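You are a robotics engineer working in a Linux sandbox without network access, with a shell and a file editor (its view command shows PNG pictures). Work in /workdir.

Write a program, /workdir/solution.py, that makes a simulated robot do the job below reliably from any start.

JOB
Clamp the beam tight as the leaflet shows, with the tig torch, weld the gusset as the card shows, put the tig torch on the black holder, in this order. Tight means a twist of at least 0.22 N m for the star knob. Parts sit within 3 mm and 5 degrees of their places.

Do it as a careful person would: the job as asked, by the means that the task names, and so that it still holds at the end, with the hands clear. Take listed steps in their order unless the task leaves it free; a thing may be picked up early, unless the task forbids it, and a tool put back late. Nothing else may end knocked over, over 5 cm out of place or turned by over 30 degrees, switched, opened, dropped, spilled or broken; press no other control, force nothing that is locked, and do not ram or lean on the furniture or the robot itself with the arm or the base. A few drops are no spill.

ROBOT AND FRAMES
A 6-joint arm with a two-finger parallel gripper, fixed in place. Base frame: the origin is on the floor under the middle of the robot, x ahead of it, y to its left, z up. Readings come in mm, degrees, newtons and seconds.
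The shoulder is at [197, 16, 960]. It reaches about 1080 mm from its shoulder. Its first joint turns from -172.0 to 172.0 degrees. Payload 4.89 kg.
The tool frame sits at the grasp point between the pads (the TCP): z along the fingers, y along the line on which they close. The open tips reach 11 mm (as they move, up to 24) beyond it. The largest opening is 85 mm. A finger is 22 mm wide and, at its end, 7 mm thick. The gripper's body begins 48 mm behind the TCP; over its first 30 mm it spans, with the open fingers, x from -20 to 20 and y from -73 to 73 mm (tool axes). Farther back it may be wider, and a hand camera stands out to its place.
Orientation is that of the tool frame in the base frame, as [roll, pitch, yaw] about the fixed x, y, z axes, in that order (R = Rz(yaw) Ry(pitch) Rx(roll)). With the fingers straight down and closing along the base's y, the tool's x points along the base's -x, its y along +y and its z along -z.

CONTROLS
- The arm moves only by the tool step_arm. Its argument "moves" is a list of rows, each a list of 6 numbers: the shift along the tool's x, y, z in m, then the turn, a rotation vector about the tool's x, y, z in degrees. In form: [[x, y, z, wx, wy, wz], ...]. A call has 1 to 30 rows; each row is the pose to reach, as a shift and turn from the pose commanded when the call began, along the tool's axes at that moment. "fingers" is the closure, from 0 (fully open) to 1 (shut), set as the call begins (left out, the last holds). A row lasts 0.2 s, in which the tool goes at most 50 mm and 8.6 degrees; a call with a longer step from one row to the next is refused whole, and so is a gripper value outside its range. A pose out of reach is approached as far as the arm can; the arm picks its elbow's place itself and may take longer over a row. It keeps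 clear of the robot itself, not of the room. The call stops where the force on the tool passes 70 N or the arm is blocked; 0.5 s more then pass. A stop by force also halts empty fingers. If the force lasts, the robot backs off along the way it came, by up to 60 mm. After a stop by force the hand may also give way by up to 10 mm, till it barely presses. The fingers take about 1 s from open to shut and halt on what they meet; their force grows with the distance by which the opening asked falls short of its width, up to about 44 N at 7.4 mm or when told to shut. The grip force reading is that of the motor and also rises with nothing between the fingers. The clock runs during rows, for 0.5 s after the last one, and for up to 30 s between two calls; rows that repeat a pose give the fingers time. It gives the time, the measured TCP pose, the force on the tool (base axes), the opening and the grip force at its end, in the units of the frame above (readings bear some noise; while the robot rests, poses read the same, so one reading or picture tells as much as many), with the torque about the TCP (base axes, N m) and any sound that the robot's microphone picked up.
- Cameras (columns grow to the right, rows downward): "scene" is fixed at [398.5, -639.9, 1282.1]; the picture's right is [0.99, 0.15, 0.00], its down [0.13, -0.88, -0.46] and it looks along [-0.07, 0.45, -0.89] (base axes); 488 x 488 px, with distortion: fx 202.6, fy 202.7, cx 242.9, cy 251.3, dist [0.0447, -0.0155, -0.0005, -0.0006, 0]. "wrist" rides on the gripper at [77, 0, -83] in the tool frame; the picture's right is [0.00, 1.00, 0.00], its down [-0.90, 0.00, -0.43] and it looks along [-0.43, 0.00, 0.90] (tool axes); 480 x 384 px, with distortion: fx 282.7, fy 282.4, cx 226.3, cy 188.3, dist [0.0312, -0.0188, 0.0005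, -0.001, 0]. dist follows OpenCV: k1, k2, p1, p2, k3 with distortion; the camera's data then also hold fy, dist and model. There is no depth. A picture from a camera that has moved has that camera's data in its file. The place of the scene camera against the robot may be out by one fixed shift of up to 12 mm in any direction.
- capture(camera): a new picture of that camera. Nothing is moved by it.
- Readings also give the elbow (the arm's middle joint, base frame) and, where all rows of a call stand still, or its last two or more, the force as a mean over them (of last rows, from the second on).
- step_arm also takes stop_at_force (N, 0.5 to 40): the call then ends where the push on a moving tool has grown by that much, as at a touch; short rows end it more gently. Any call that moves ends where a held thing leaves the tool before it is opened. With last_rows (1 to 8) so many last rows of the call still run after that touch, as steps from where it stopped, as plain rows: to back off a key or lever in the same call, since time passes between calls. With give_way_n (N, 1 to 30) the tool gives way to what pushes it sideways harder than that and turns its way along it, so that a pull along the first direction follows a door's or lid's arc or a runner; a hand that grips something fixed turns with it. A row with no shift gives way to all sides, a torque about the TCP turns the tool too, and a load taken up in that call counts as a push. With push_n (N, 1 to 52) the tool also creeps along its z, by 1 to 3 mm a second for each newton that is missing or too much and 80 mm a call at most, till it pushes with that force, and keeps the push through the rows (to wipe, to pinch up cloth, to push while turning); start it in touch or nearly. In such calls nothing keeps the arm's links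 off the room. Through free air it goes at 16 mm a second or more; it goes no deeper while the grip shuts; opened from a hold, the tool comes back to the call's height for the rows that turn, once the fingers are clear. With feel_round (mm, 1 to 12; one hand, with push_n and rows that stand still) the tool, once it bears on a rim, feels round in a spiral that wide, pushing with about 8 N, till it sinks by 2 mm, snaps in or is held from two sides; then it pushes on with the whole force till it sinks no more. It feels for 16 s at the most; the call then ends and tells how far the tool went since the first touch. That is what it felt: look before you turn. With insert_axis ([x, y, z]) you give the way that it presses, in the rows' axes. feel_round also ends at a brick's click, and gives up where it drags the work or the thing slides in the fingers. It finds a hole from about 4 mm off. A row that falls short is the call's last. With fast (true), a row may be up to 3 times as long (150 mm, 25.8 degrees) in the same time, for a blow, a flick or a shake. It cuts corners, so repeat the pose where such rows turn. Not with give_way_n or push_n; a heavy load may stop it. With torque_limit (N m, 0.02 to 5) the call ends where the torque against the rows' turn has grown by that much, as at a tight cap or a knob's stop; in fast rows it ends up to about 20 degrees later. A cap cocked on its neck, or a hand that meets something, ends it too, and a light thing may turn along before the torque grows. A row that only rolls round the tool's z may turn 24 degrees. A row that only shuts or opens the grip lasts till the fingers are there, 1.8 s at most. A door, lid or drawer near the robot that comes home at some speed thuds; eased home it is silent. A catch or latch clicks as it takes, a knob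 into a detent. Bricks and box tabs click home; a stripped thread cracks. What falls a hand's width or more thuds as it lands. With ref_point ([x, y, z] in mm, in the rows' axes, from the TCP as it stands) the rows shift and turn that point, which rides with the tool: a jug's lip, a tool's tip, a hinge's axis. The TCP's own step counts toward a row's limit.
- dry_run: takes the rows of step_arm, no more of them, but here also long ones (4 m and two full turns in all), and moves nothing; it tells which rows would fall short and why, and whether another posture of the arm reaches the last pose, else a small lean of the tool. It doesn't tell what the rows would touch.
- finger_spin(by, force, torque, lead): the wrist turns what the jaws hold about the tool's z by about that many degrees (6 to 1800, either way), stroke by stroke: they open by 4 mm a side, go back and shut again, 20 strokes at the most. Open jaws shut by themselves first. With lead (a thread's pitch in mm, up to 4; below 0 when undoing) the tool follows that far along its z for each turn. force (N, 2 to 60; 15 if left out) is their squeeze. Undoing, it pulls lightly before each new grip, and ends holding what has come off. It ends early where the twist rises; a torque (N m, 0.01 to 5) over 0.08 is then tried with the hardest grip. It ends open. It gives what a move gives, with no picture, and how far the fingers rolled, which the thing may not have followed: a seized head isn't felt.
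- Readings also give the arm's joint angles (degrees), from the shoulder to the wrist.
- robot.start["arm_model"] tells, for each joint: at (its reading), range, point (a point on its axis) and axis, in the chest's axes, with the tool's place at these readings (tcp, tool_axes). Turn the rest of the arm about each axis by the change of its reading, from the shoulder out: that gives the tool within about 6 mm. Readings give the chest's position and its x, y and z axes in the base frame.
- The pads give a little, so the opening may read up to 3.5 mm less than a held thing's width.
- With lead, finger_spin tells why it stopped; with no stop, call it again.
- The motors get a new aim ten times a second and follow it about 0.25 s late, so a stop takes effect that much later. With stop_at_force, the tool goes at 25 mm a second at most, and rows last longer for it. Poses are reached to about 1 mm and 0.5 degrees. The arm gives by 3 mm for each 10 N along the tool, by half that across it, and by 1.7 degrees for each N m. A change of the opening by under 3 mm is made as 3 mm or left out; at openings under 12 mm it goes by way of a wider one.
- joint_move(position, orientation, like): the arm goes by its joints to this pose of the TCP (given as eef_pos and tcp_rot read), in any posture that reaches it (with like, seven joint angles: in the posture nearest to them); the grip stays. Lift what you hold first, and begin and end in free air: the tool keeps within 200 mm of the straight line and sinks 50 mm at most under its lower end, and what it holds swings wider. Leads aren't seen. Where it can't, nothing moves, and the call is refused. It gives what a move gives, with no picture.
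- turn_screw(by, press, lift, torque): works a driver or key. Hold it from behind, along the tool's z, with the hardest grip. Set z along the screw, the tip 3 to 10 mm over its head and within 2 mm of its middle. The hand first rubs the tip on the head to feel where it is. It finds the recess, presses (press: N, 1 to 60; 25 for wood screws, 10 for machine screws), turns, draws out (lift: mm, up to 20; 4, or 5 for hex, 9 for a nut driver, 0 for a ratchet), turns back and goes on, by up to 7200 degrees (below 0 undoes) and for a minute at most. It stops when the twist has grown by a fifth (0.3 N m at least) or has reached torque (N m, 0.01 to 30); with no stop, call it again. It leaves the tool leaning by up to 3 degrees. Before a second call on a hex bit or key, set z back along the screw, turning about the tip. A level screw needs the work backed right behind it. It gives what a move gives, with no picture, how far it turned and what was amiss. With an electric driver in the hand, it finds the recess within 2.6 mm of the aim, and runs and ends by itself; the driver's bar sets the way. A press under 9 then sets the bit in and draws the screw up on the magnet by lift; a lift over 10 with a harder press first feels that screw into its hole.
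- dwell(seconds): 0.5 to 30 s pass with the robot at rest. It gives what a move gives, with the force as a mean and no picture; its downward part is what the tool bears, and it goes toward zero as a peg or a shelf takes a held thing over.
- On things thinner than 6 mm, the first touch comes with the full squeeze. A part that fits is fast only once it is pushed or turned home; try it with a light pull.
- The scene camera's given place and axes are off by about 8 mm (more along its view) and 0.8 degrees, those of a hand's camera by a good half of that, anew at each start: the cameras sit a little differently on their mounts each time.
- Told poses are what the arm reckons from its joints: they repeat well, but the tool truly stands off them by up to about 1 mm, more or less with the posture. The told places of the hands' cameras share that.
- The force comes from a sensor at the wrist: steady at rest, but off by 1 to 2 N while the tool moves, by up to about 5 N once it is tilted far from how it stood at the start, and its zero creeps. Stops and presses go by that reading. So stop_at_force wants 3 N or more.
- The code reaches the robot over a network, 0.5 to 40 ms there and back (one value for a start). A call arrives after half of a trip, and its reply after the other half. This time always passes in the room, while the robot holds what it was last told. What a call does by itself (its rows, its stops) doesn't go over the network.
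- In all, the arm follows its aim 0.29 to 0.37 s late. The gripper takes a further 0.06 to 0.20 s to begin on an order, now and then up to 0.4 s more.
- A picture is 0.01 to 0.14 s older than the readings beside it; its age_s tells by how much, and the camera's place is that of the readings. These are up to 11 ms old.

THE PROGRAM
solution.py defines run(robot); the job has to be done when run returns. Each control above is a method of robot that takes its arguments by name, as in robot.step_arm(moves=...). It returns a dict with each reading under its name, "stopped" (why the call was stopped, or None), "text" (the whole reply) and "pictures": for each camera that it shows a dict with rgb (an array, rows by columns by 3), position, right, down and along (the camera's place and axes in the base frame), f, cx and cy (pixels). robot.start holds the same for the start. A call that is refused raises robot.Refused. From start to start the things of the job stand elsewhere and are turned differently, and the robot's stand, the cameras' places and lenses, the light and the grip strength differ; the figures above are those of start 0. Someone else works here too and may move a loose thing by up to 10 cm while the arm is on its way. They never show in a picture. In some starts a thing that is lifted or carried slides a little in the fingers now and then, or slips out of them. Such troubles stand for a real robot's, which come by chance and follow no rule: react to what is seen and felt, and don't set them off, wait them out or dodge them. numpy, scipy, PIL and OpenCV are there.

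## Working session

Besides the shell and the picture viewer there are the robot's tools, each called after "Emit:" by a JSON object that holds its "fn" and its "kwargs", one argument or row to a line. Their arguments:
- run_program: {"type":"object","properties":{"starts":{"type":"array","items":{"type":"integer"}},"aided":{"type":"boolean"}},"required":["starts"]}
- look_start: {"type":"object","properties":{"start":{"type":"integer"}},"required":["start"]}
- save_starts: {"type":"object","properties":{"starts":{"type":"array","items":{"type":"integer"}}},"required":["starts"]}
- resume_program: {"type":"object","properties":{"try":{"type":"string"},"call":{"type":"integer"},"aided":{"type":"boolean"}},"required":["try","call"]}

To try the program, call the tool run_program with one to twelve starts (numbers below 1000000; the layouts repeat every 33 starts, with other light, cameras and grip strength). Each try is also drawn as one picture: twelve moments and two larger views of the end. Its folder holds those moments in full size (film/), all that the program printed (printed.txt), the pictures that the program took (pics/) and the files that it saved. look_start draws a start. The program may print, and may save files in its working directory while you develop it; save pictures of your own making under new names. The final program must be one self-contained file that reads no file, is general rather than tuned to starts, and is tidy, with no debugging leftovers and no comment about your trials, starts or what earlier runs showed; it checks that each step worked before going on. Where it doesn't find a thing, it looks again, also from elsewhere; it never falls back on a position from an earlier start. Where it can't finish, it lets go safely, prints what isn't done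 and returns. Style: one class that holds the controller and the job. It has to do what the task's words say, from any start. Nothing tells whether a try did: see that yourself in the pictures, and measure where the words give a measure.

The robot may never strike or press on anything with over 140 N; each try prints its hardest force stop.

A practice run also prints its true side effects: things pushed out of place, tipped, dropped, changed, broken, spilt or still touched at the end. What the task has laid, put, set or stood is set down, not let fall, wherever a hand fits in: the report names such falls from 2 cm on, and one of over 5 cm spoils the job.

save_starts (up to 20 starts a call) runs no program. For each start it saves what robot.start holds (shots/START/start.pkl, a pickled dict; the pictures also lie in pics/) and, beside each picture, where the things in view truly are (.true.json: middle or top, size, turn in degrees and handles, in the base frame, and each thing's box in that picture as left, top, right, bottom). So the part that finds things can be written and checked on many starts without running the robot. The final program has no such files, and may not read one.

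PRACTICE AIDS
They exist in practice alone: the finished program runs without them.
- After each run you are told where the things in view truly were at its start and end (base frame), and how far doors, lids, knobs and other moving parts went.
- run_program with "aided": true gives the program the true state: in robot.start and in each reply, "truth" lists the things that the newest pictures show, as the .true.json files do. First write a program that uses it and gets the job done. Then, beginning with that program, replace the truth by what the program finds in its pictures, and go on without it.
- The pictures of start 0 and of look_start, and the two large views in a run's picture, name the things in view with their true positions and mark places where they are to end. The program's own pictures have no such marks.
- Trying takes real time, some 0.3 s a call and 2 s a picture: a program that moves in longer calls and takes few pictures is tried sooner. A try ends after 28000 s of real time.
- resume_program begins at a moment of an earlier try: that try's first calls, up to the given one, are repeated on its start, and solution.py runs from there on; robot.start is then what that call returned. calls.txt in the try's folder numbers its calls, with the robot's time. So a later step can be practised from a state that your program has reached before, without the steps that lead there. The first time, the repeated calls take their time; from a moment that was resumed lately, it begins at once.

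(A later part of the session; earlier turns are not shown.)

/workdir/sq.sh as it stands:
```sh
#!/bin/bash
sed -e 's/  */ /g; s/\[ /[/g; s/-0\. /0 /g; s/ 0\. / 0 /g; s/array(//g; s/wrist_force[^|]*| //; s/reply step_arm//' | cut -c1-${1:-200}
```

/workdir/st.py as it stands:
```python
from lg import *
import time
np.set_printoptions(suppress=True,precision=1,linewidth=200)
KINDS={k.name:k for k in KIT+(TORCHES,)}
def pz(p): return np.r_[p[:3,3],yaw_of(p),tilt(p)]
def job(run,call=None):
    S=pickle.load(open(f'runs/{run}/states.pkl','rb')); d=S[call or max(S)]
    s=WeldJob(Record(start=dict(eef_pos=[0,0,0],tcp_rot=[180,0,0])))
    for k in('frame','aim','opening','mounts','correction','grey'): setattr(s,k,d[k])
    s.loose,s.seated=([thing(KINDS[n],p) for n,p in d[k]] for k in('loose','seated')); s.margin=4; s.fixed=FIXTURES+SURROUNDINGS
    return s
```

```bash
cd /workdir && cat lv.py | head -30; awk '/t=234 |\[234 /{p=1} p' runs/030_start136/dev.txt | cut -c1-200 | head -48; awk '/^\[346 /{p=1} p' runs/030_start139/dev.txt | cut -c1-260 | head -30
```

```text
import pickle,sys,cv2,numpy as np
# lv.py run cols scale pattern [first last]
L=pickle.load(open(sys.argv[1]+'/log.pkl','rb')); cols=int(sys.argv[2]); sc=float(sys.argv[3])
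import re
E=[e for e in L if re.search(sys.argv[4],e['tag'])]
if len(sys.argv)>5: E=[e for e in E if int(sys.argv[5])<=e['call']<=int(sys.argv[6])]
ims=[]
for e in E:
    im=cv2.resize(np.array(e['pic']['rgb'],np.uint8)[::-1,::-1,::-1].copy(),None,fx=sc,fy=sc,interpolation=cv2.INTER_CUBIC if sc>1 else cv2.INTER_AREA)
    cv2.putText(im,f"{e['call']} {e['tag']}",(3,14),0,.5,(0,255,255),1); ims.append(im)
while len(ims)%cols: ims.append(ims[0]*0)
cv2.imwrite('v/a.png',np.vstack([np.hstack(ims[i:i+cols]) for i in range(0,len(ims),cols)]))
[234 t=369]   sits pin d[0.4 0.5 0.  0.  0.  0. ] sup 0.71 col 0.43 seen 36
[234 t=369] ===== pin [-50.5 130. ]
[234 t=369] plan PARK [-126.2  328.4  -10.    73.9   90. ] pin [ 119.7  286.7   -4.1 -106.1  103. ] c0.9 lean 8/6 skew 0 open 25/24 2s
[243 t=388]  .     pin [126. 307. -10.] 90 77 0.33 0.64 300 0.37 False
[243 t=388]  .     pin [127. 307.  -8.] 78 74 0.34 0.61 282 0.32 False
[243 t=388]  .     pin [126. 307.  -6.] 78 74 0.32 0.56 282 0.28 False
[243 t=388]  .     pin [125. 306.  -3.] 60 81 0.31 0.46 265 0.24 False
[251 t=398]  .     pin [ 58. 198.  35.] 0 0 0.38 0.72 33 0.46 True
[251 t=398]  .     pin [126. 308.  -8.] 103 73 0.34 0.87 379 0.41 0
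[251 t=398]  .     pin [125. 309.  -5.] 90 77 0.31 0.62 374 0.34 0
[251 t=398]  .     pin [127. 307.  -8.] 80 74 0.34 0.64 362 0.33 0
[251 t=398]  .     pin [126. 307.  -6.] 74 76 0.33 0.57 353 0.3 0
[251 t=398]  .     pin [125. 306.  -4.] 60 81 0.34 0.50 336 0.28 0
[251 t=398]  .     pin [124. 307.  -1.] 67 78 0.32 0.47 351 0.25 0
[251 t=398]  .     pin [123. 307.   1.] 62 78 0.32 0.45 340 0.24 0
[251 t=398]  .     pin [ 61. 196.  16.] 0 8 0.31 0.84 25 0.11 0
[251 t=398]  .     pin [ 67. 196.   0.] 27 -114 0.33 0.86 96 -0.14 0
[251 t=398]  .     pin [ 62. 192.  10.] 0 8 0.37 0.83 20 -0.29 0
[251 t=398]  .     pin [ 61. 192.   4.] 0 0 0.39 0.80 15 -0.7 0
[251 t=398] locate pin [ 119.7  286.7   -4.1 -106.1  103. ] -> WIDE upset [array([ 58.2, 198.1,  12.4,   0. ,   0. ])] 48s d[-1.6 -1.4 -0.3 -3.4  2.6 -0.1] sup 0.25 col 0.48 seen 249
[251 t=398] plan  pin [ 58.2 198.1  12.4   0.    0. ] c0.2 lean 0/0 skew 0 open 30/24 0s
[259 t=416]  .     pin [ 56. 197.  -9.] 65 -10 0.40 0.00 69 -0.53 False
[259 t=416]  .     pin [ 53. 178.  -4.] 90 32 0.44 0.00 17 -0.58 False
[267 t=426]  .     pin [128. 308. -10.] 90 -115 0.58 0.69 345 0.69 True
[267 t=426]  .     pin [128. 308.  -9.] 83 -117 0.54 0.68 337 0.58 0
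[267 t=426]  .     pin [128. 308.  -9.] 83 -117 0.54 0.68 338 0.58 0
[267 t=426]  .     pin [126. 307.  -9.] 105 72 0.42 0.82 399 0.5 0
[267 t=426]  .     pin [176.  75.  57.] 136 178 0.38 0.84 124 0.45 0
[267 t=426]  .     pin [122. 305.  -3.] 105 66 0.41 0.68 394 0.42 0
[267 t=426]  .     pin [122. 307.  -3.] 76 -115 0.45 0.55 327 0.42 0
[267 t=426]  .     pin [125. 306.  -6.] 90 76 0.35 0.56 402 0.37 0
[267 t=426]  .     pin [120. 301.  -3.] 61 -121 0.39 0.47 296 0.32 0
[267 t=426]  .     pin [176.  85.  58.] 130 -171 0.35 0.59 107 0.32 0
[267 t=426]  .     pin [122. 308.  -0.] 65 -118 0.36 0.51 305 0.3 0
[267 t=426]  .     pin [185.  76.  49.] 126 -144 0.40 0.41 107 0.3 0
[267 t=426]  .     pin [110. 295.  10.] 34 160 0.35 0.25 295 0.21 0
[267 t=426]  .     pin [ 56. 197. -11.] 73 -14 0.41 0.00 60 -0.64 0
[267 t=426] locate pin [ 58.2 198.1  12.4   0.    0. ] -> WIDE upset [array([ 137.4,  328.1,  -10. , -114.7,   90. ])] 49s d[ 0.2  1.5 -0.8  1.8  0.9  0. ] sup 0.24 col 0.76 seen 178
[267 t=426] plan  pin [ 137.4  328.1  -10.  -114.7   90. ] c9.2 lean 40/50 skew 0 open 21/24 4s
[275 t=446]  .     pin [127. 308. -10.] 102 72 0.32 0.88 305 0.39 False
[275 t=446]  .     pin [127. 307. -10.] 90 74 0.32 0.68 300 0.38 False
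[275 t=446]  .     pin [127. 307.  -8.] 88 72 0.35 0.64 304 0.34 False
[275 t=446]  .     pin [125. 308.  -4.] 79 79 0.33 0.51 281 0.27 False
[275 t=446]  .     pin [123. 312.   1.] 75 -119 0.31 0.47 280 0.24 False
[275 t=446]  .     pin [126. 306.  -4.] 64 76 0.31 0.46 269 0.24 False
[275 t=446]  .     pin [127. 305.   3.] 59 68 0.31 0.25 265 0.17 False
[283 t=456]  .     pin [126. 308.  -8.] 104 70 0.33 0.88 379 0.4 False
[283 t=456]  .     pin [126. 307. -10.] 90 76 0.33 0.67 376 0.39 False
[346 t=581] plan  flat bar [150.  -10.  -18.   -0.1   0. ] c0.3 lean 0/0 skew 0 open 22/16 0s
[355 t=596]  .     flat bar [173. -64. -12.] 71 -178 0.79 0.84 770 0.99 True
[355 t=596]  .     flat bar [173. -64. -12.] 71 -178 0.78 0.84 770 0.99 0
[355 t=596]  .     flat bar [173. -64.  -8.] 55 -178 0.71 0.85 743 0.9 0
[355 t=596]  .     flat bar [172. -53. -12.] 71 -178 0.74 0.79 771 0.89 0
[355 t=596]  .     flat bar [173. -62.  -8.] 55 -178 0.70 0.84 744 0.88 0
[355 t=596]  .     flat bar [173. -65. -13.] 76 -178 0.69 0.82 777 0.86 0
[355 t=596]  .     flat bar [173. -54.  -8.] 55 -178 0.69 0.82 743 0.85 0
[355 t=596]  .     flat bar [173. -62. -13.] 77 -178 0.66 0.78 779 0.79 0
[355 t=596]  .     flat bar [173. -65. -15.] 61 2 0.60 0.81 722 0.72 0
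[355 t=596]  .     flat bar [173. -51. -14.] 80 -178 0.60 0.79 781 0.72 0
[355 t=596]  .     flat bar [173. -66. -14.] 90 2 0.54 0.81 786 0.71 0
[355 t=596]  .     flat bar [173. -66. -14.] 90 2 0.54 0.81 786 0.71 0
[355 t=596]  .     flat bar [173. -57. -15.] 61 2 0.59 0.79 722 0.69 0
[355 t=596]  .     flat bar [170. -57.  -2.] 53 -179 0.56 0.82 725 0.69 0
[355 t=596]  .     flat bar [173. -58. -16.] 72 2 0.58 0.77 777 0.68 0
[355 t=596]  .     flat bar [170. -57.  -2.] 53 -179 0.56 0.82 726 0.67 0
[355 t=596]  .     flat bar [172. -60.  -6.] 90 -178 0.53 0.70 755 0.63 0
[355 t=596]  .     flat bar [172. -63.  -6.] 87 2 0.53 0.74 754 0.59 0
[355 t=596]  .     flat bar [171. -46.  -6.] 90 -178 0.50 0.67 756 0.59 0
[355 t=596]  .     flat bar [172. -64.  -7.] 91 2 0.51 0.74 756 0.58 0
[355 t=596]  .     flat bar [172. -64.  -8.] 92 2 0.47 0.77 760 0.54 0
[355 t=596]  .     flat bar [165. -52.   8.] 50 -178 0.48 0.75 693 0.53 0
[355 t=596]  .     flat bar [171.   6. -15.] 61 2 0.48 0.68 736 0.51 0
[355 t=596]  .     flat bar [170.  29. -14.] 90 -178 0.41 0.62 780 0.46 0
[355 t=596]  .     flat bar [167. -61.   7.] 48 -171 0.40 0.79 684 0.45 0
[355 t=596]  .     flat bar [164. -49.  11.] 52 -168 0.35 0.73 670 0.37 0
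[355 t=596]  .     flat bar [165. -59.  26.] 53 -168 0.35 0.69 562 0.36 0
[355 t=596]  .     flat bar [163. -43.  20.] 30 -172 0.31 0.77 615 0.33 0
[355 t=596] locate flat bar [150.  -10.  -18.   -0.1   0. ] -> WIDE upset [array([ 184.5,  -63.6,  -15.7, -178.5,   70.7])] 55s d[ 0.4  0.3 -0.1 -0.  -0.4 -0.1] sup 0.50 col 0.67 seen 756
```

```bash
cd /workdir && python3 lv.py runs/030_start136 4 1 "loc" 236 251 && cp v/a.png v/a1.png && python3 lv.py runs/030_start139 3 1 "loc|held" 338 356 && cp v/a.png v/a2.png; awk '/^\[355 .*locate/{p=1} p' runs/030_start139/dev.txt | grep -v "\]  \. " | cut -c1-260 | head -30
```

```text
[355 t=596] locate flat bar [150.  -10.  -18.   -0.1   0. ] -> WIDE upset [array([ 184.5,  -63.6,  -15.7, -178.5,   70.7])] 55s d[ 0.4  0.3 -0.1 -0.  -0.4 -0.1] sup 0.50 col 0.67 seen 756
[355 t=596] plan PARK [  60.  -370.   -18.     7.9    0. ] star knob [ 104.9 -185.5  -18.     7.9    0. ] c0.3 lean 0/0 skew 0 open 49/43 2s
[358 t=634]   hover star knob d[-0.2 -0.3  0.   0.   0.   1.1] sup 0.59 col 0.91 seen 102
[362 t=638]   grasped sup 0.72 n 57 w 35.2 true [-0.5 -0.1 -0.2] tilt 0/0
[363 t=640]   take True 35.2 hold dev [-0.3 -0.   0.5 -0.   0.  -0. ]
[365 t=643]   held [ 0.  0.  0. -0.  0. -0.] w 35.2 true [0.2 0.7 0.3] tilt 1/0 
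[367 t=647]    felt at [-0.4  0.   3.6] F [-0.9 -0.5  0.8] T [  7. -13.   1.]
[367 t=647]   lower True [-0.4  0.1 -0.4  0.1  0.1  0.1]
[374 t=659] locate star knob [  60.  -370.   -18.     7.9    0. ] -> m1  [array([  59.6, -369.2,  -18. ,    7.1,    0. ])] 10s d[-0.  -0.   0.   0.   0.  -0.1] sup 0.60 col 0.91 seen 210
[382 t=674] locate flat bar [ 184.5  -63.6  -15.7 -178.5   70.7] -> m1 upset [array([ 184.4,  -63.6,  -15.9, -178.3,   71.2])] 54s d[-0.3 -0.1  0.  -0.1  2.5 -0.1] sup 0.57 col 0.69 seen 750
```

View /workdir/v/a1.png

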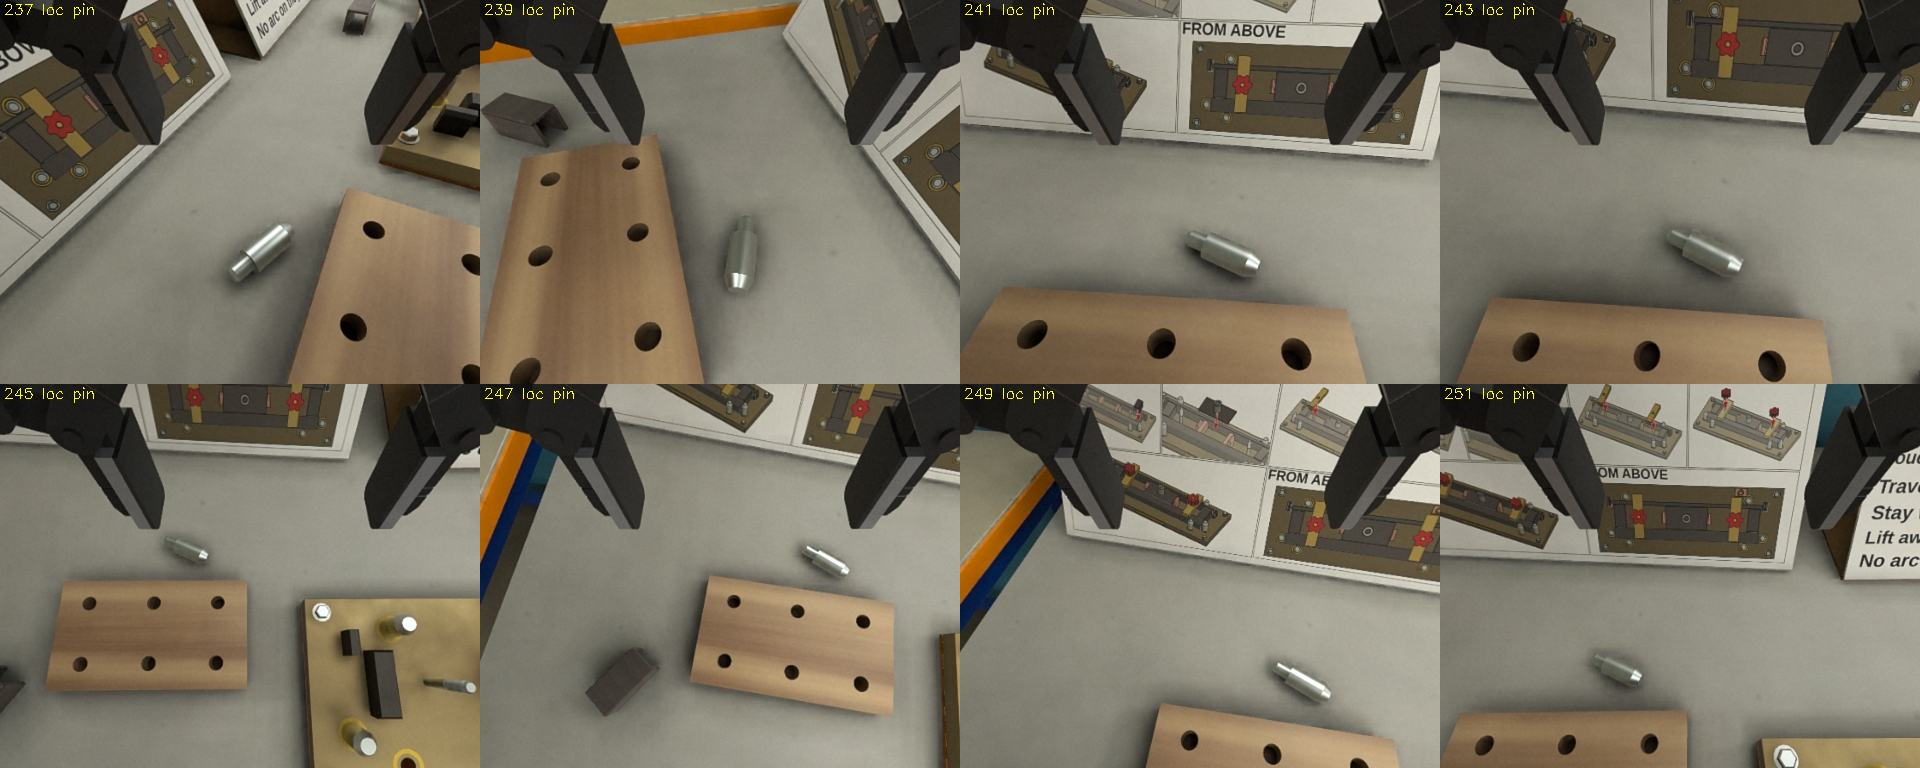

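View /workdir/v/a2.png

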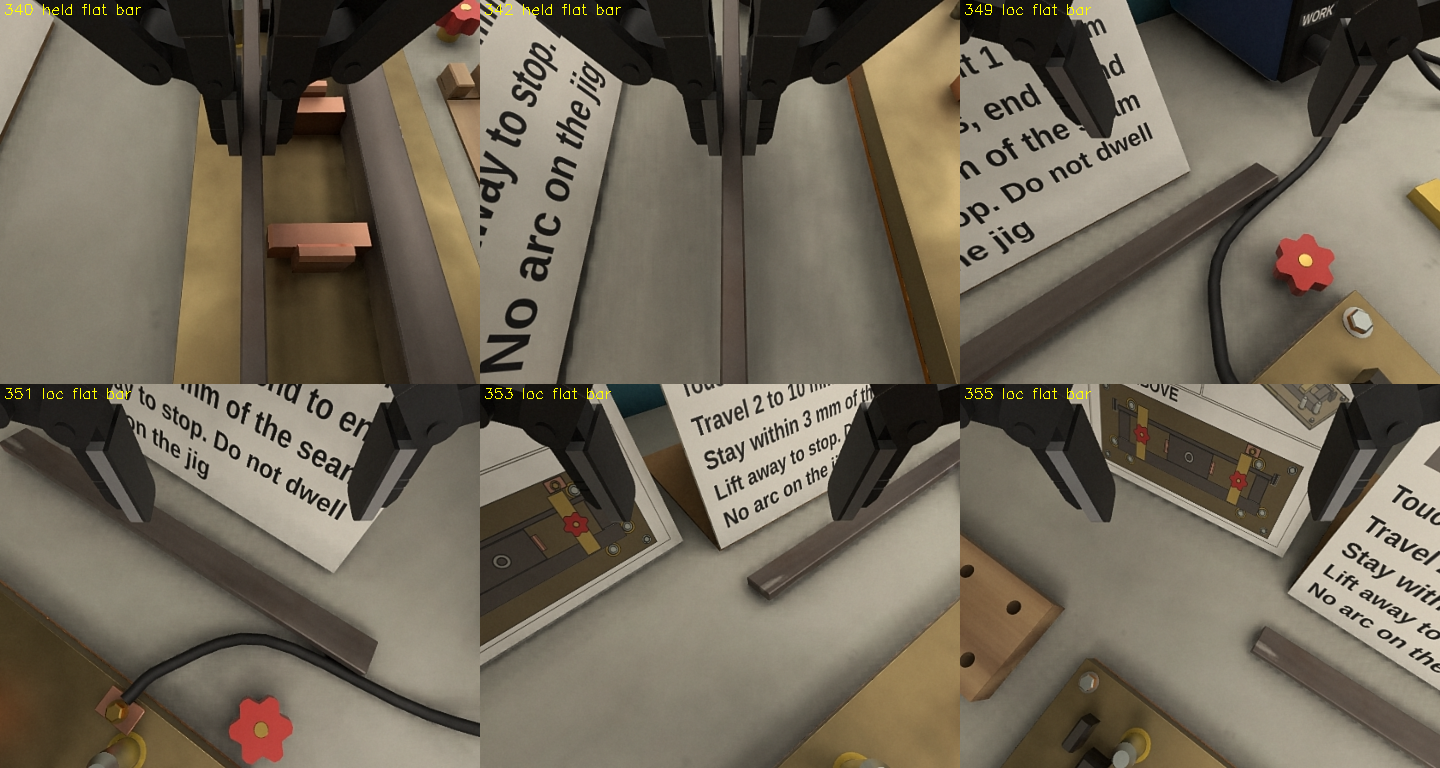

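```bash
cd /workdir && W=200 ./rep.sh 030_start150 030_start132 030_start145 | cut -c1-200
```

```text
## 030_start150
[74 t=101] survey missing [] [] 87
[117 t=179] lower False [-0.3 -0.1 12.1 0.1 0.1 0 ]
[122 t=183] lower False [0.1 -0.1 14.2 0.1 0.1 0 ]
[127 t=188] lower False [-0.4 0.7 14.1 0.1 0.1 0 ]
[173 t=255]  eef_pos: [261.5, 568.8, 851.7] | tcp_rot: [179.9, 0.4, -88.0] | width: 0.0 | stopped in row 10: the held thing left the tool; the commanded pose is now the measured one
[191 t=285] locate pin [-15.9 317.3 -17.6 -43. 0.4] -> WIDE upset [[-21.5, 394.5, -10.8, 94.2, 88.6])] 41s d[-3.2 -0.2 -0.8 -0.8 4.2 -0.4] sup 0.26 col 0.11 seen 82
[191 t=285] plan PARK [-118.4 477.6 -10. 94.2 90. ] pin [-21.5 394.5 -10.8 94.2 88.6] c1.8 lean 0/1 skew 0 open 30/24 3s
[199 t=307] plan PARK [-118.3 477.6 -10. 94.3 90. ] pin [-21.6 394.9 -10. 94.3 90. ] c2.1 lean 0/0 skew 0 open 30/24 3s
[222 t=349] plan pin [-116.7 477.2 -10. 94.1 90. ] c6.7 lean 60/30 skew 0 open 30/24 2s
[261 t=418] plan flat bar [-92.2 -33.1 -18. 180. 0 ] c7.5 lean 0/0 skew 0 open 22/16 8s
[270 t=439] plan flat bar [-92.2 -32.9 -18. 179.9 0 ] c7.5 lean 0/0 skew 0 open 22/16 4s
[348 t=584] lower True [-0.5 -0.4 2.6 -0.1 0.2 -0.1]
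[351 t=587] plan PUSH [194.7 -345.1 -18. 165.4 0 ] [154.7 -345.1 -18. 165.4 0 ] [192.3 -344.4 20.3 165.4 150. ] c4.1 22s
[356 t=610] plan PUSH [194.4 -344.7 -18. 165.2 0 ] [154.4 -344.7 -18. 165.2 0 ] [192. -344. 20.3 165.2 150. ] c4.1 18s
[361 t=629]  eef_pos: [863.6, 233.4, 775.8] | tcp_rot: [-179.7, 31.1, -149.8] | width: 0.0 | stopped in row 9: the force on the tool changed by as much as was asked; the commanded pose now lies on the
[362 t=631]  eef_pos: [863.6, 234.0, 777.8] | tcp_rot: [-179.3, 30.5, -149.8] | width: 0.0 | stops so far: 1, the hardest at 71 N | stopped in row 3: the force on the tool passed its limit at 71 N (th
[375 t=656] locate strap [175.2 -346.3 -18. 165.2 0 ] -> WIDE [[173.7, -365.9, -18. , 155.7, 0 ])] 32s d[0.2 0.7 1. 0 0. -0.5] sup 0.24 col 0.23 seen 607
[375 t=656] plan PUSH [173.7 -365.9 -18. 155.7 0 ] [133.7 -365.9 -18. 155.7 0 ] [174.3 -372.5 19.6 95.7 170. ] c3.2 17s
[379 t=675] plan PUSH [173.5 -365.9 -18. 155.7 0 ] [133.5 -365.9 -18. 155.7 0 ] [174.1 -372.5 19.6 95.7 170. ] c3.2 8s
[384 t=692]  eef_pos: [857.7, 188.0, 777.8] | tcp_rot: [179.5, 10.1, 140.4] | width: 0.0 | stops so far: 1, the hardest at 71 N
[462 t=1157] seam 54.0..70.0
[476 t=1176] touch (-43.0, 2.0) -1.6984919933992018 [0.1, 0.65, -0.2] [-13.7 -42.8 23.5]
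[481 t=1195] seam 141.0..168.0
## 030_start132
[77 t=105] survey missing [] [] 110
[85 t=128]  eef_pos: [668.3, -100.2, 818.6] | tcp_rot: [-179.9, -10.0, -90.0] | width: 0.0 | stopped in row 4: the held thing left the tool; the commanded pose is now the measured one
[95 t=150] locate pin [116.3 147.7 -18.2 0 0.1] -> WIDE upset [[97.9, 122.6, -10. , 30.1, 90. ])] 25s d[-0.2 -0.2 -0.6 0 0. 0 ] sup 0.22 col 0.38 seen 186
[95 t=150] take False 85.1
[104 t=163]  eef_pos: [561.2, -307.4, 851.2] | tcp_rot: [179.8, -9.5, -135.5] | width: 0.0 | stopped in row 14: the held thing left the tool; the commanded pose is now the measured one
[122 t=197] locate pin [6.9 -58.4 11.3 -45.5 0.5] -> WIDE upset [[-32.2, -12.5, 7. , -159.3, 90. ])] 42s d[-0.4 -1.2 0 0 0. 0 ] sup 0.18 col 0.45 seen 91
[122 t=197] plan pin [-32.2 -12.5 7. -159.3 90. ] c8.9 lean 40/50 skew 0 open 30/24 2s
[130 t=219] plan pin [-32.2 -12.8 8.2 -159.5 90. ] c8.2 lean 40/50 skew 0 open 30/24 1s
[158 t=270] lower False [0.2 0.4 14. 0.1 -0.1 0.1]
[163 t=274] lower False [-0.3 0.1 13.8 0.1 -0.1 0.1]
[201 t=334] lower False [0. 0 13.8 0.2 0 -0.1]
[206 t=339] lower False [0.3 -0.1 13.7 0.2 0 -0.1]
[211 t=344] lower False [0.3 0.5 13.8 -0.3 -0.2 0.4]
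[228 t=368] held [1.1 0 0.6 0 -20. 0 ] w 16.0 true [4.9 -0.1 14.5] tilt 1/20 CHANGED
[230 t=370] lower False [1. 8.7 26.9 10.9 -0.2 -0.1]
[232 t=372] held [-0.3 0 3.8 0 -0.7 0 ] w 16.0 true [2.5 -0.2 9.4] tilt 5/11 CHANGED
[234 t=376] held [0. 0 0. 0 0 -0.] w 16.0 true [2.6 -0.9 8.5] tilt 9/4
[236 t=379] lower True [1.9 0.2 -4.1 0.1 -1.7 0.2]
[247 t=397] locate pin [150. 20. -18. 164.3 0 ] -> WIDE upset [[150.6, 27.5, -18. , 7.6, 0 ])] 19s d[-0.1 1.4 0.1 2.2 -0.2 -0.3] sup 0.15 col 0.49 seen 256
[270 t=439] plan PARK [40.5 518.7 -10. 30.1 90. ] pin [97.9 122.6 -10. 30.1 90. ] c4.7 lean 0/0 skew 0 open 54/53 3s
[279 t=461] plan PARK [79.8 540.6 -10. -151.9 90. ] pin [137.8 144.8 -10.2 28.1 90. ] c4.4 lean 13/13 skew 0 open 59/53 9s
[286 t=476] grasped nomarks w 44.8 true [2.9 0.2 0.8] tilt 90/90
[301 t=504] locate pin [79.8 540.6 -10. -151.9 90. ] -> WIDE upset [[76.8, 546.9, -10. , -151.5, 90. ])] 28s d[0. 1.2 -0.1 0.5 -0.1 -0.7] sup 0.21 col 0.27 seen 252
[301 t=504] plan pin [76.8 546.9 -10. -151.5 90. ] c7.1 lean 40/50 skew 0 open 30/24 1s
[309 t=521] plan pin [76.6 546.8 -10. -151.4 90. ] c7.1 lean 40/50 skew 0 open 30/24 1s
[318 t=536]  eef_pos: [622.3, 163.0, 856.4] | tcp_rot: [165.9, 21.8, -178.5] | width: 0.0 | heard: thud, thud | stopped in row 10: the held thing left the tool; the commanded pose is now the measured 
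[336 t=565] locate pin [100.4 424.5 -12.3 -169.1 72.9] -> WIDE upset [] 42s d[0.1 -1.5 -0.5 -2.5 0.2 -0.8] sup 0.23 col 0.47 seen 301
[378 t=619] survey missing [] [('pin', [-102.3, 400.3, -10. , 32.3, 90. ]))] 78
[378 t=619] plan pin [-102.3 400.3 -10. 32.3 90. ] c6.6 lean 60/30 skew 0 open 30/24 5s
[386 t=642] plan PARK [-39.4 539.1 -10. -156.1 90. ] pin [-62.1 420.7 -10. -156.1 90. ] c0.0 lean 0/0 skew 0 open 30/24 2s
[409 t=682] locate pin [-39.4 539.1 -10. -156.1 90. ] -> WIDE upset [[-35.6, 534.2, -10. , -156.1, 90. ])] 20s d[0.1 -0.2 -0.3 0.3 1.3 0.2] sup 0.17 col 0.23 seen 262
[409 t=682] plan PARK [-78.2 543.3 -10. -36.1 90. ] pin [-35.6 534.2 -10. -156.1 90. ] c0.3 lean 0/0 skew 0 open 30/24 4s
[417 t=703] plan pin [-35.7 534.3 -10. -156. 90. ] c7.4 lean 30/60 skew 0 open 30/24 1s
[428 t=725] held [0. 0 0 0 0 0.] w 15.7 true [0 -0.1 2.4] tilt 3/0
[430 t=730] lower True [-0.8 -0.2 2.6 0 0.2 -0.3]
[452 t=765] held [0. 0 0. 0 0. 0.] w 25.0 true [-1.1 0.5 2.7] tilt 0/0
[454 t=772] lower True [0.1 -0.3 2.1 -0.2 0 0 ]
[457 t=775] plan flat bar [-100.7 -80.3 -18. 179.6 0 ] c5.5 lean 10/10 skew 0 open 22/16 2s
[466 t=793] plan flat bar [-100.3 -79.9 -18. 179.5 0 ] c5.6 lean 10/10 skew 0 open 22/16 2s
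[484 t=825] hover rib d[-2.3 -1.1 0 0. 0 -0.3] sup 0.40 col 0.61 seen 74
[536 t=910] held [0 0 4.3 0 -0.4 0 ] w 22.1 true [1.1 -0.5 -0.2] tilt 0/0 CHANGED
[541 t=919] plan PUSH [-230.4 -319.8 -18. 12.8 0 ] [-230.4 -199.8 -18. 12.8 0 ] [-230.4 -319.8 18.1 -167.2 180. ] c3.8 2s
[546 t=933] plan PUSH [-230.4 -319.5 -18. 12.7 0 ] [-230.4 -199.5 -18. 12.7 0 ] [-230.4 -319.5 18.1 -167.3 180. ] c3.8 2s
[551 t=942]  eef_pos: [321.2, -456.8, 775.9] | tcp_rot: [-179.6, -0.1, -167.4] | width: 0.0
[552 t=948]  eef_pos: [321.4, -451.7, 775.8] | tcp_rot: [-179.6, -0.1, -167.4] | width: 0.0
[586 t=1008]  eef_pos: [560.7, -356.1, 837.0] | tcp_rot: [179.9, -0.3, 119.8] | mean force: [0.44, -0.77, 7.15] | width: 35.2 | the tool went since the first touch: [0.0, -0.2, -0.4]
[630 t=1441] seam 62.0..75.0
[645 t=1462] touch (-43.0, 2.0) -1.5466715131336315 [-0.24, -0.64, 1.69] [-13.8 -42.5 24. ]
[650 t=1482] seam 155.0..189.0
## 030_start145
[64 t=78] survey missing [] [('pin', [35.7, 415.5, -10. , 92.1, 90. ]))] 121
[67 t=102] hover pin d[0.4 0 0. 0 0. 0 ] sup 0.41 col 0.58 seen 52
[88 t=128]  eef_pos: [658.1, -614.4, 833.1] | tcp_rot: [-179.8, -0.2, -166.4] | width: 0.0 | stopped in row 6: the held thing left the tool; the commanded pose is now the measured one
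[98 t=148] locate pin [99. 131.4 -17.7 -31.4 0.3] -> WIDE upset [[111.2, 132.3, -18. , 0 , 0 ])] 22s d[1.2 0.3 -0.9 0 0. 0 ] sup 0.19 col 0.28 seen 223
[160 t=248]  eef_pos: [761.5, -371.0, 834.0] | tcp_rot: [179.7, -0.1, -154.7] | width: 0.0 | stopped in row 5: the held thing left the tool; the commanded pose is now the measured one
[170 t=268] locate pin [-0.6 376.5 -2. -19.7 0.3] -> WIDE upset [[-4.4, 421.5, -18. , 7.6, 0 ])] 25s d[0.2 -0.7 -0.4 -1.3 0 0. ] sup 0.18 col 0.44 seen 201
[193 t=307] plan pin [35.7 415.5 -10. 92.1 90. ] c7.1 lean 40/50 skew 0 open 30/24 2s
[202 t=326] plan pin [35.7 415.8 -10. 92. 90. ] c7.1 lean 40/50 skew 0 open 30/24 1s
[259 t=422]  eef_pos: [402.4, -560.7, 803.4] | tcp_rot: [-179.9, -0.2, -121.7] | width: 0.0 | stopped in row 5: the held thing left the tool; the commanded pose is now the measured one
[269 t=442] take False 85.3
[360 t=624] plan PARK [-30. -250. -18. 31.4 0 ] star knob [147.6 -52.4 -18. 31.4 0 ] c0.1 lean 3/2 skew 0 open 49/43 1s
[400 t=852] plan PARK [-60. -310. -18. 37.5 0 ] star knob [-9.3 -437.2 -18. 37.5 0 ] c0.2 lean 8/8 skew 0 open 49/43 0s
[432 t=906] lower True [0. -0.7 8.2 -0.2 0.1 0.3]
[433 t=906]  eef_pos: [575.9, -569.3, 837.5] | tcp_rot: [-179.7, -0.1, 15.2] | mean force: [-0.15, -1.25, 6.74] | width: 35.1 | the tool went since the first touch: [0.1, -0.1, -0.4]
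[456 t=1124] seam 54.0..64.0
[473 t=1147] touch (-43.0, 2.0) -5.47591714170656 [-4.14, 2.62, -1.17] [-15.1 -42.7 19.9]
[496 t=1184] seam 43.0..101.0
[498 t=1186] held [-0.5 0 0.2 0 3. 0 ] w 22.1 true [-0.8 0.4 1.6] tilt 4/3 CHANGED
[503 t=1195] lower True [0.4 -0.2 2.2 -0.5 0 0.2]
[520 t=1222] seam 49.0..104.0
[533 t=1240] touch (-41.0, 2.5) -0.46035697792926555 [-1.6, -0.84, 0.63] [-13.3 -40.6 25.2]
[538 t=1259] seam 172.0..189.0
[540 t=1263] held [0. 0 0. 0 0 -0.] w 22.4 true [4.4 1.3 10. ] tilt 9/1
[543 t=1268] lower False [1.5 4.1 13. 0.9 -0.4 0.8]
[545 t=1269] held [0.9 0 0.1 0 -4.3 0 ] w 22.1 true [13.5 0.4 10.2] tilt 1/4 CHANGED
[548 t=1272] lower False [0.9 2.6 20.5 0.6 0.1 0.4]
[550 t=1273] held [0. 0 0. 0 0 0.] w 22.1 true [13. -0.2 10.3] tilt 3/1
[553 t=1278] lower False [0.3 -2.9 11.9 -0.6 0.2 -0.1]
[555 t=1279] held [0. 0 0. 0 0 0.] w 22.1 true [13.1 0 10.5] tilt 2/1
[559 t=1285] lower False [1.2 -2. 11.6 -0.6 -0.3 -0.2]
[561 t=1286] held [0. 0 0. 0 0 0.] w 22.1 true [13.2 -0.5 10.5] tilt 2/0
[564 t=1291] lower False [-0.1 0.3 11.5 -0.4 0.5 -0.1]
[566 t=1292] held [0. 0 0. 0 0 0.] w 22.1 true [12.9 -0.7 9.8] tilt 2/1
[570 t=1298] lower False [-1.4 -0.4 11.6 -0.5 0.2 -0.1]
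[572 t=1299] held [0. 0 0. 0 0 0.] w 22.1 true [12.8 -0.4 9.7] tilt 2/1
[575 t=1304] lower False [-0.3 -0.2 11.4 -0.4 0.1 -0.1]
[577 t=1305] held [0. 0 0. 0 0 0.] w 22.1 true [13.3 -0.4 10.2] tilt 2/0
[580 t=1310] lower False [0.4 0.3 11.1 0.2 0.2 0 ]
[582 t=1311] held [0. 0 0. 0 0 0.] w 22.1 true [13.1 -0.5 9.9] tilt 2/0
[586 t=1316] lower False [2. 0 11.8 -0.4 -0.8 0 ]
[588 t=1317] held [0. 0 0. 0 0 0.] w 22.1 true [12.9 0.2 10.1] tilt 2/1
[590 t=1320] lower False [2. 0.3 22.3 0.2 -0.3 0.7]
[592 t=1321] held [0. 0 0. 0 0 0.] w 22.1 true [13. 0.3 10.3] tilt 2/0
[594 t=1322] held [0. 0 0. 0 0 0.] w 22.1 true [12.9 0.4 9.8] tilt 2/0
[596 t=1326] lower True [-0.2 -0.5 11.7 -0.5 0.2 -0.1]
[601 t=1336] hover tig torch d[-0.8 -0.1 0 0. 0 -0.2] sup 0.34 col 0.75 seen 189
[614 t=1359] locate tig torch [-156.5 -312. 60. 0 0. ] -> WIDE [] 23s d[0. -0.2 0.1 1.6 -0.8 0.4] sup 0.44 col 0.80 seen 366
[614 t=1359] take False 85.3
[704 t=1463] survey missing ['tig torch'] [] 147
[735 t=1562] sits tig torch d[-0.2 -1.9 0 0. 0 -0.4] sup 0.56 col 0.90 seen 200
```

```bash
cd /workdir && cat t33.py; cat > t40.py <<'E'
import glob,re,numpy as np
nums=lambda s:[float(x) for x in re.findall(r'-?\d+\.?\d*',s)]
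for f in sorted(glob.glob('runs/0[23]*_start*/dev.txt')):
    if '029_' in f or '027_' in f: continue
    g=None;kind=''
    for l in open(f):
        if 'hover' in l: kind=l.split('hover ')[1].split(' d[')[0]
        if 'grasped' in l: g=np.array(nums(l[l.index('true'):])[:5]) if 'true' in l else None; first=True
        if ' held [' in l and g is not None and first:
            first=False
            if 'true' not in l: continue
            t=np.array(nums(l[l.index('true'):])[:5]); ch=np.array(nums(l[l.index('held'):l.index(']',l.index('held'))]))
            if np.abs(t[:3]-g[:3]).max()>2.5 or 'CHANGED' in l or abs(t[3]-t[4])>4: print(f[5:-8],l.split(']')[0][1:],kind,'seen',ch[[0,2,4]],'left',(t-g)[:3].round(1),'tilt',t[3:])
E
python3 t40.py
```

```text
from st import *
import sys,glob
TN={'locating pin':PINS,'channel rib':RIBS,'gusset':GUSSETS,'clamp strap':STRAPS,'star knob':KNOBS,'tig torch':TORCHES}
def true(v,k,hold):
    mid=apply(v.frame@v.tool@hold,k.middle)
    c=[t for t in v.truth or () if 'centre' in t and TN.get(t['name']) is k and np.linalg.norm(np.array(t['centre'])-mid)<40]
    return ((v.frame@v.tool)[:3,:3].T@(np.array(c[0]['centre'])-mid),c[0]['tilt'],np.degrees(np.arccos((v.tool@hold)[2,2]))) if c else (np.zeros(3),0,0)
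n=0; T=0
for run in sys.argv[1:]:
    marks=None
    for e in pickle.load(open(f'{run}/log.pkl','rb')):
        if not e['tag'].startswith(('grasped','held')) or e['hold'] is None: continue
        k=KINDS[e['tag'].split(' ',1)[1]]
        if k.long: continue
        v=view_of(e)
        if e['tag'].startswith('grasped'): marks=landmarks(v,k.shape,v.hold); hold=v.hold; continue
        if marks is None: continue
        t0=time.time(); s=slide_in_hand(v,marks); T+=time.time()-t0; n+=1
        if s is not None: hold=s@hold; marks.hold=s@marks.hold
        d,a,b=true(v,k,hold)
        if s is not None or abs(a-b)>3 or np.abs(d).max()>3: print(run[5:],v.call,k.name,'slide',None if s is None else twist(s)[[0,2,4]],'left',d,a,round(b),flush=True)
print(n,T/n)
022_start22 280 t=498 strap seen [ 1.4  0.3 -7.7] left [0.3 0.9 0.3] tilt [1. 1.]
022_start24 76 t=125 pin seen [ 0.2 -0.2 -0.1] left [-22.1  17.4 -14.5] tilt [0. 0.]
022_start24 160 t=281 pin seen [-1.8  1.   6.8] left [ 0.3 -0.2 -0.1] tilt [90. 90.]
022_start24 414 t=1111 tig torch seen [-0.9 -0.  -1.3] left [ 0.1 -0.9 -0.5] tilt [0. 0.]
022_start31 221 t=398 pin seen [ 4.5  2.5 -7.4] left [ 1.1  0.4 -1. ] tilt [8. 0.]
022_start31 261 t=472 flat bar seen [ 1.1  0.1 -5. ] left [-1.2  0.1  1.7] tilt [0. 0.]
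024_start93 263 t=439 rib seen [0. 0. 0.] left [0.5 0.2 0.6] tilt [90.  0.]
024_start93 331 t=532 rib seen [ 0. -0. -0.] left [ 0.  -0.5 -0.2] tilt [90.  0.]
024_start93 399 t=624 rib seen [ 0. -0. -0.] left [-0.2 -0.7  0.9] tilt [90.  0.]
025_start15 134 t=218 square tube seen [ 0.  0. -0.] left [ 0.2  0.1 -0.3] tilt [90.  0.]
025_start15 721 t=1429 star knob seen [0. 0. 0.] left [ 2.3 -0.9 -0.1] tilt [179.   0.]
025_start15 837 t=1650 star knob seen [ 0.  0. -0.] left [ 1.7 -0.1 -0.3] tilt [32.  0.]
025_start16 136 t=227 square tube seen [-0.  0. -0.] left [-0.5  0.  -0.6] tilt [179.   0.]
025_start5 138 t=233 square tube seen [0. 0. 0.] left [-0.6  0.  -0.1] tilt [180.   0.]
025_start5 2210 t=3418 strap seen [0. 0. 0.] left [-0.9 -0.7  0.3] tilt [180.   0.]
025_start5 2287 t=3533 strap seen [0. 0. 0.] left [-0.2 -0.7 -0.4] tilt [180.   0.]
025_start5 2364 t=3642 strap seen [ 0. -0.  0.] left [-0.2 -0.8  0.3] tilt [180.   0.]
025_start9 136 t=216 square tube seen [0. 0. 0.] left [ 0.9  0.2 -0.5] tilt [90.  0.]
025_start9 397 t=658 rib seen [ 0. -0. -0.] left [ 0.  -0.5 -0.7] tilt [180.   0.]
025_start9 1932 t=3255 gusset seen [ 0.  0. -0.] left [ 0.1  0.8 -0.4] tilt [5. 0.]
026_start107 278 t=456 strap seen [0.  1.8 0.9] left [-0.7 -0.8  1.1] tilt [0. 1.]
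026_start112 260 t=468 rib seen [-0.3  3.6 -1. ] left [ 0.3 -0.6 -0.8] tilt [1. 1.]
026_start112 275 t=496 rib seen [-0.1  4.3 -1.6] left [ 0.5  0.6 -1.9] tilt [1. 2.]
026_start118 261 t=432 rib seen [-0.4  3.6 -0.7] left [ 0.  -1.5 -1.6] tilt [0. 1.]
026_start118 276 t=460 gusset seen [0.2 1.3 0.9] left [-1.2 -1.   2.3] tilt [0. 1.]
026_start119 225 t=384 rib seen [-0.2  4.   0.2] left [-0.4 -1.2 -0.5] tilt [0. 0.]
028_start100 277 t=517 rib seen [ 0.1  3.7 -1.1] left [-0.6  0.  -0.1] tilt [1. 1.]
028_start121 280 t=497 strap seen [-1.9  2.8 -0.8] left [ 1.2 -0.1 -2.8] tilt [0. 1.]
028_start125 360 t=932 tig torch seen [-1.4  3.8  3.5] left [ 0.   0.  -1.6] tilt [3. 4.]
028_start127 151 t=244 pin seen [0. 0. 0.] left [-4.6  1.1 15.6] tilt [12.  0.]
028_start129 431 t=755 strap seen [ 0.2  4.1 -1.2] left [ 1.1  0.3 -2.7] tilt [0. 1.]
028_start130 249 t=439 rib seen [-0.8  3.5  0. ] left [ 0.7 -0.5 -0.5] tilt [1. 0.]
028_start130 264 t=466 rib seen [-0.7 -0.   5.3] left [-0.8 -0.5  2.2] tilt [1. 5.]
028_start131 261 t=434 strap seen [  0.4   0.3 -14.1] left [4.8 0.2 2.6] tilt [26. 14.]
030_start132 228 t=368 pin seen [  1.1   0.6 -20. ] left [ 6.3 -0.4 14.7] tilt [ 1. 20.]
030_start132 536 t=910 strap seen [-0.   4.3 -0.4] left [ 0.9 -0.2 -0.5] tilt [0. 0.]
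030_start134 95 t=152 pin seen [  3.2   0.1 -21.3] left [ 3.7  0.8 15.7] tilt [ 1. 21.]
030_start142 334 t=605 pin seen [-0.   2.9 -0.9] left [ 2.   0.4 -1.3] tilt [7. 1.]
030_start145 498 t=1186 tig torch seen [-0.5  0.2  3. ] left [-0.6  0.4  2. ] tilt [4. 3.]
030_start156 76 t=115 pin seen [0. 0. 0.] left [-26.7   7.2 -14.2] tilt [0. 0.]
030_start156 242 t=381 pin seen [-3.2  0.9  6. ] left [ 0.5 -0.1 -1.2] tilt [12.  6.]
```

```bash
cd /workdir && python3 lv.py runs/030_start145 4 1 "grasped|held|seam" 440 551 && sed -n '/===== weld/,$p' runs/030_start145/dev.txt | grep -v "\]  \. " | head -42 | ./sq.sh 200
```

```text
[441 t=1098] ===== weld
[446 t=1108] locate tig torch [-156.5 -312. 60. 0 0. ] -> m1 [[-156.3, -312.2, 59.3, 0.1, 0 ])] 11s d[0. 0.1 -0.1 0 -0.6 0 ] sup 0.59 col 0.89 seen 366
[449 t=1114] hover tig torch d[0.3 0 0. 0 0. -0.1] sup 0.52 col 0.89 seen 200
[453 t=1119] grasped sup 0.73 n 17 w 22.1 true [-0.3 -0.1 0 ] tilt 0/0
[454 t=1120] take True 22.1 hold dev [-0.2 0 0.4 0 0 0 ]
[456 t=1124] seam [64, 55, 55, 56, 54, 56, 57, 58, 57, 56, 56, 58, 57, 55, 55, 57, 57, 57, 55, 59, 60, 59, 56, 59, 60, 57, 58, 60, 59, 59, 60, 61, 59, 62, 61, 60, 60, 61, 61, 58, 60, 62, 60]
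[458 t=1126] held [0. 0 0. 0 0 -0.] w 22.1 true [0.2 -0.3 -0.1] tilt 0/0 
[473 t=1147] touch (-43.0, 2.0) -5.47591714170656 [-4.14, 2.62, -1.17] [-15.1 -42.7 19.9]
[475 t=1148] held [0. 0 0. 0 0 -0.] w 22.1 true [-0.3 -0.5 -0.5] tilt 0/0 
[477 t=1152] held [0. 0 0. 0 0 -0.] w 22.1 true [0.2 -0.2 -0.1] tilt 0/0 
[479 t=1157] felt at [0.3 0.2 3.5] F [-0.1 -1.1 -0.4] T [19. -5. -2.]
[479 t=1157] lower True [0.4 0.2 -0.4 -0.1 -0.1 0.1]
[486 t=1168] locate tig torch [-156.5 -312. 60. 0 0. ] -> m1 [[-156.8, -311.7, 59. , 0.2, 0 ])] 7s d[0. 0.1 -0.1 0.1 -0.5 0 ] sup 0.59 col 0.89 seen 364
[489 t=1174] hover tig torch d[0.1 0 0. 0 0. -0.1] sup 0.52 col 0.90 seen 198
[493 t=1179] grasped sup 0.65 n 22 w 22.1 true [-0.2 0 -0.4] tilt 0/0
[494 t=1180] take True 22.1 hold dev [0.1 0 0.2 0 0. 0 ]
[496 t=1184] seam [101, 46, 43, 45, 45, 46, 49, 50, 53, 53, 52, 52, 51, 52, 56, 52, 49, 49, 53, 53, 53, 52, 55, 56, 55, 52, 55, 55, 53, 53, 54, 55, 55, 55, 56, 55, 59, 60, 60, 59, 63, 64, 61]
[498 t=1186] held [-0.5 0 0.2 0 3. 0 ] w 22.1 true [-0.8 0.4 1.6] tilt 4/3 CHANGED
[499 t=1186] held [0. 0 0. 0 0 -0.] w 22.1 true [-0.8 0.4 1.6] tilt 4/3 
[501 t=1190] held [0. 0 0. 0 0 -0.] w 22.1 true [-1. -0.6 2.3] tilt 0/0 
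[503 t=1195] felt at [0.3 -0.1 6. ] F [-1.1 -0.4 -2.3] T [6. -14. -1.]
[503 t=1195] lower True [0.4 -0.2 2.2 -0.5 0 0.2]
[510 t=1206] locate tig torch [-156.5 -312. 60. 0 0. ] -> m1 [[-156.7, -312.7, 59. , 0.2, 0 ])] 9s d[0.1 0 -0.2 0.2 -0.5 0 ] sup 0.58 col 0.88 seen 371
[513 t=1212] hover tig torch d[0 -0.3 0 0. 0 -0.2] sup 0.50 col 0.88 seen 199
[517 t=1217] grasped sup 0.65 n 19 w 22.1 true [-0.3 0.1 -0.3] tilt 0/0
[518 t=1218] take True 22.1 hold dev [0.1 0 0.6 0 0 0 ]
[520 t=1222] seam [104, 54, 49, 54, 57, 58, 58, 59, 59, 61, 61, 61, 60, 61, 61, 61, 59, 59, 59, 62, 64, 63, 62, 64, 66, 64, 63, 65, 64, 63, 61, 62, 64, 64, 64, 65, 67, 66, 67, 68, 70, 67, 71]
[522 t=1224] held [0. 0 0. 0 0 -0.] w 22.1 true [0.4 0 -0.4] tilt 0/0 
[533 t=1240] touch (-41.0, 2.5) -0.46035697792926555 [-1.6, -0.84, 0.63] [-13.3 -40.6 25.2]
[538 t=1259] seam [174, 176, 176, 173, 174, 172, 172, 172, 175, 176, 174, 173, 177, 177, 181, 180, 172, 173, 177, 180, 178, 185, 189, 186, 186, 185, 182, 181, 181, 182, 180, 173, 179, 181, 181, 173, 1
[540 t=1263] held [0. 0 0. 0 0 -0.] w 22.4 true [4.4 1.3 10. ] tilt 9/1 
[542 t=1267] felt at [1. 3.9 17.5] F [-1.6 3. -0.3] T [30. 1. 3.]
[543 t=1268] felt at [0. 0 17.1] F [0.1 0.1 0 ] T [33. -4. 4.]
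[543 t=1268] lower False [1.5 4.1 13. 0.9 -0.4 0.8]
[545 t=1269] held [0.9 0 0.1 0 -4.3 0 ] w 22.1 true [13.5 0.4 10.2] tilt 1/4 CHANGED
[547 t=1271] felt at [0.9 2.4 24.9] F [-1.4 3. -2.3] T [28. -1. 11.]
[548 t=1272] felt at [-0.1 -0.1 24.6] F [-2.3 3.8 -0.3] T [16. -3. 3.]
[548 t=1272] lower False [0.9 2.6 20.5 0.6 0.1 0.4]
[550 t=1273] held [0. 0 0. 0 0 0.] w 22.1 true [13. -0.2 10.3] tilt 3/1 
[552 t=1277] felt at [0.3 -2.5 15.7] F [-0.4 -0.8 -0.6] T [13. -6. 0.]
[553 t=1278] felt at [0. -0.1 15.9] F [0.1 -1.2 -0.6] T [16. -4. -2.]
[553 t=1278] lower False [0.3 -2.9 11.9 -0.6 0.2 -0.1]
```

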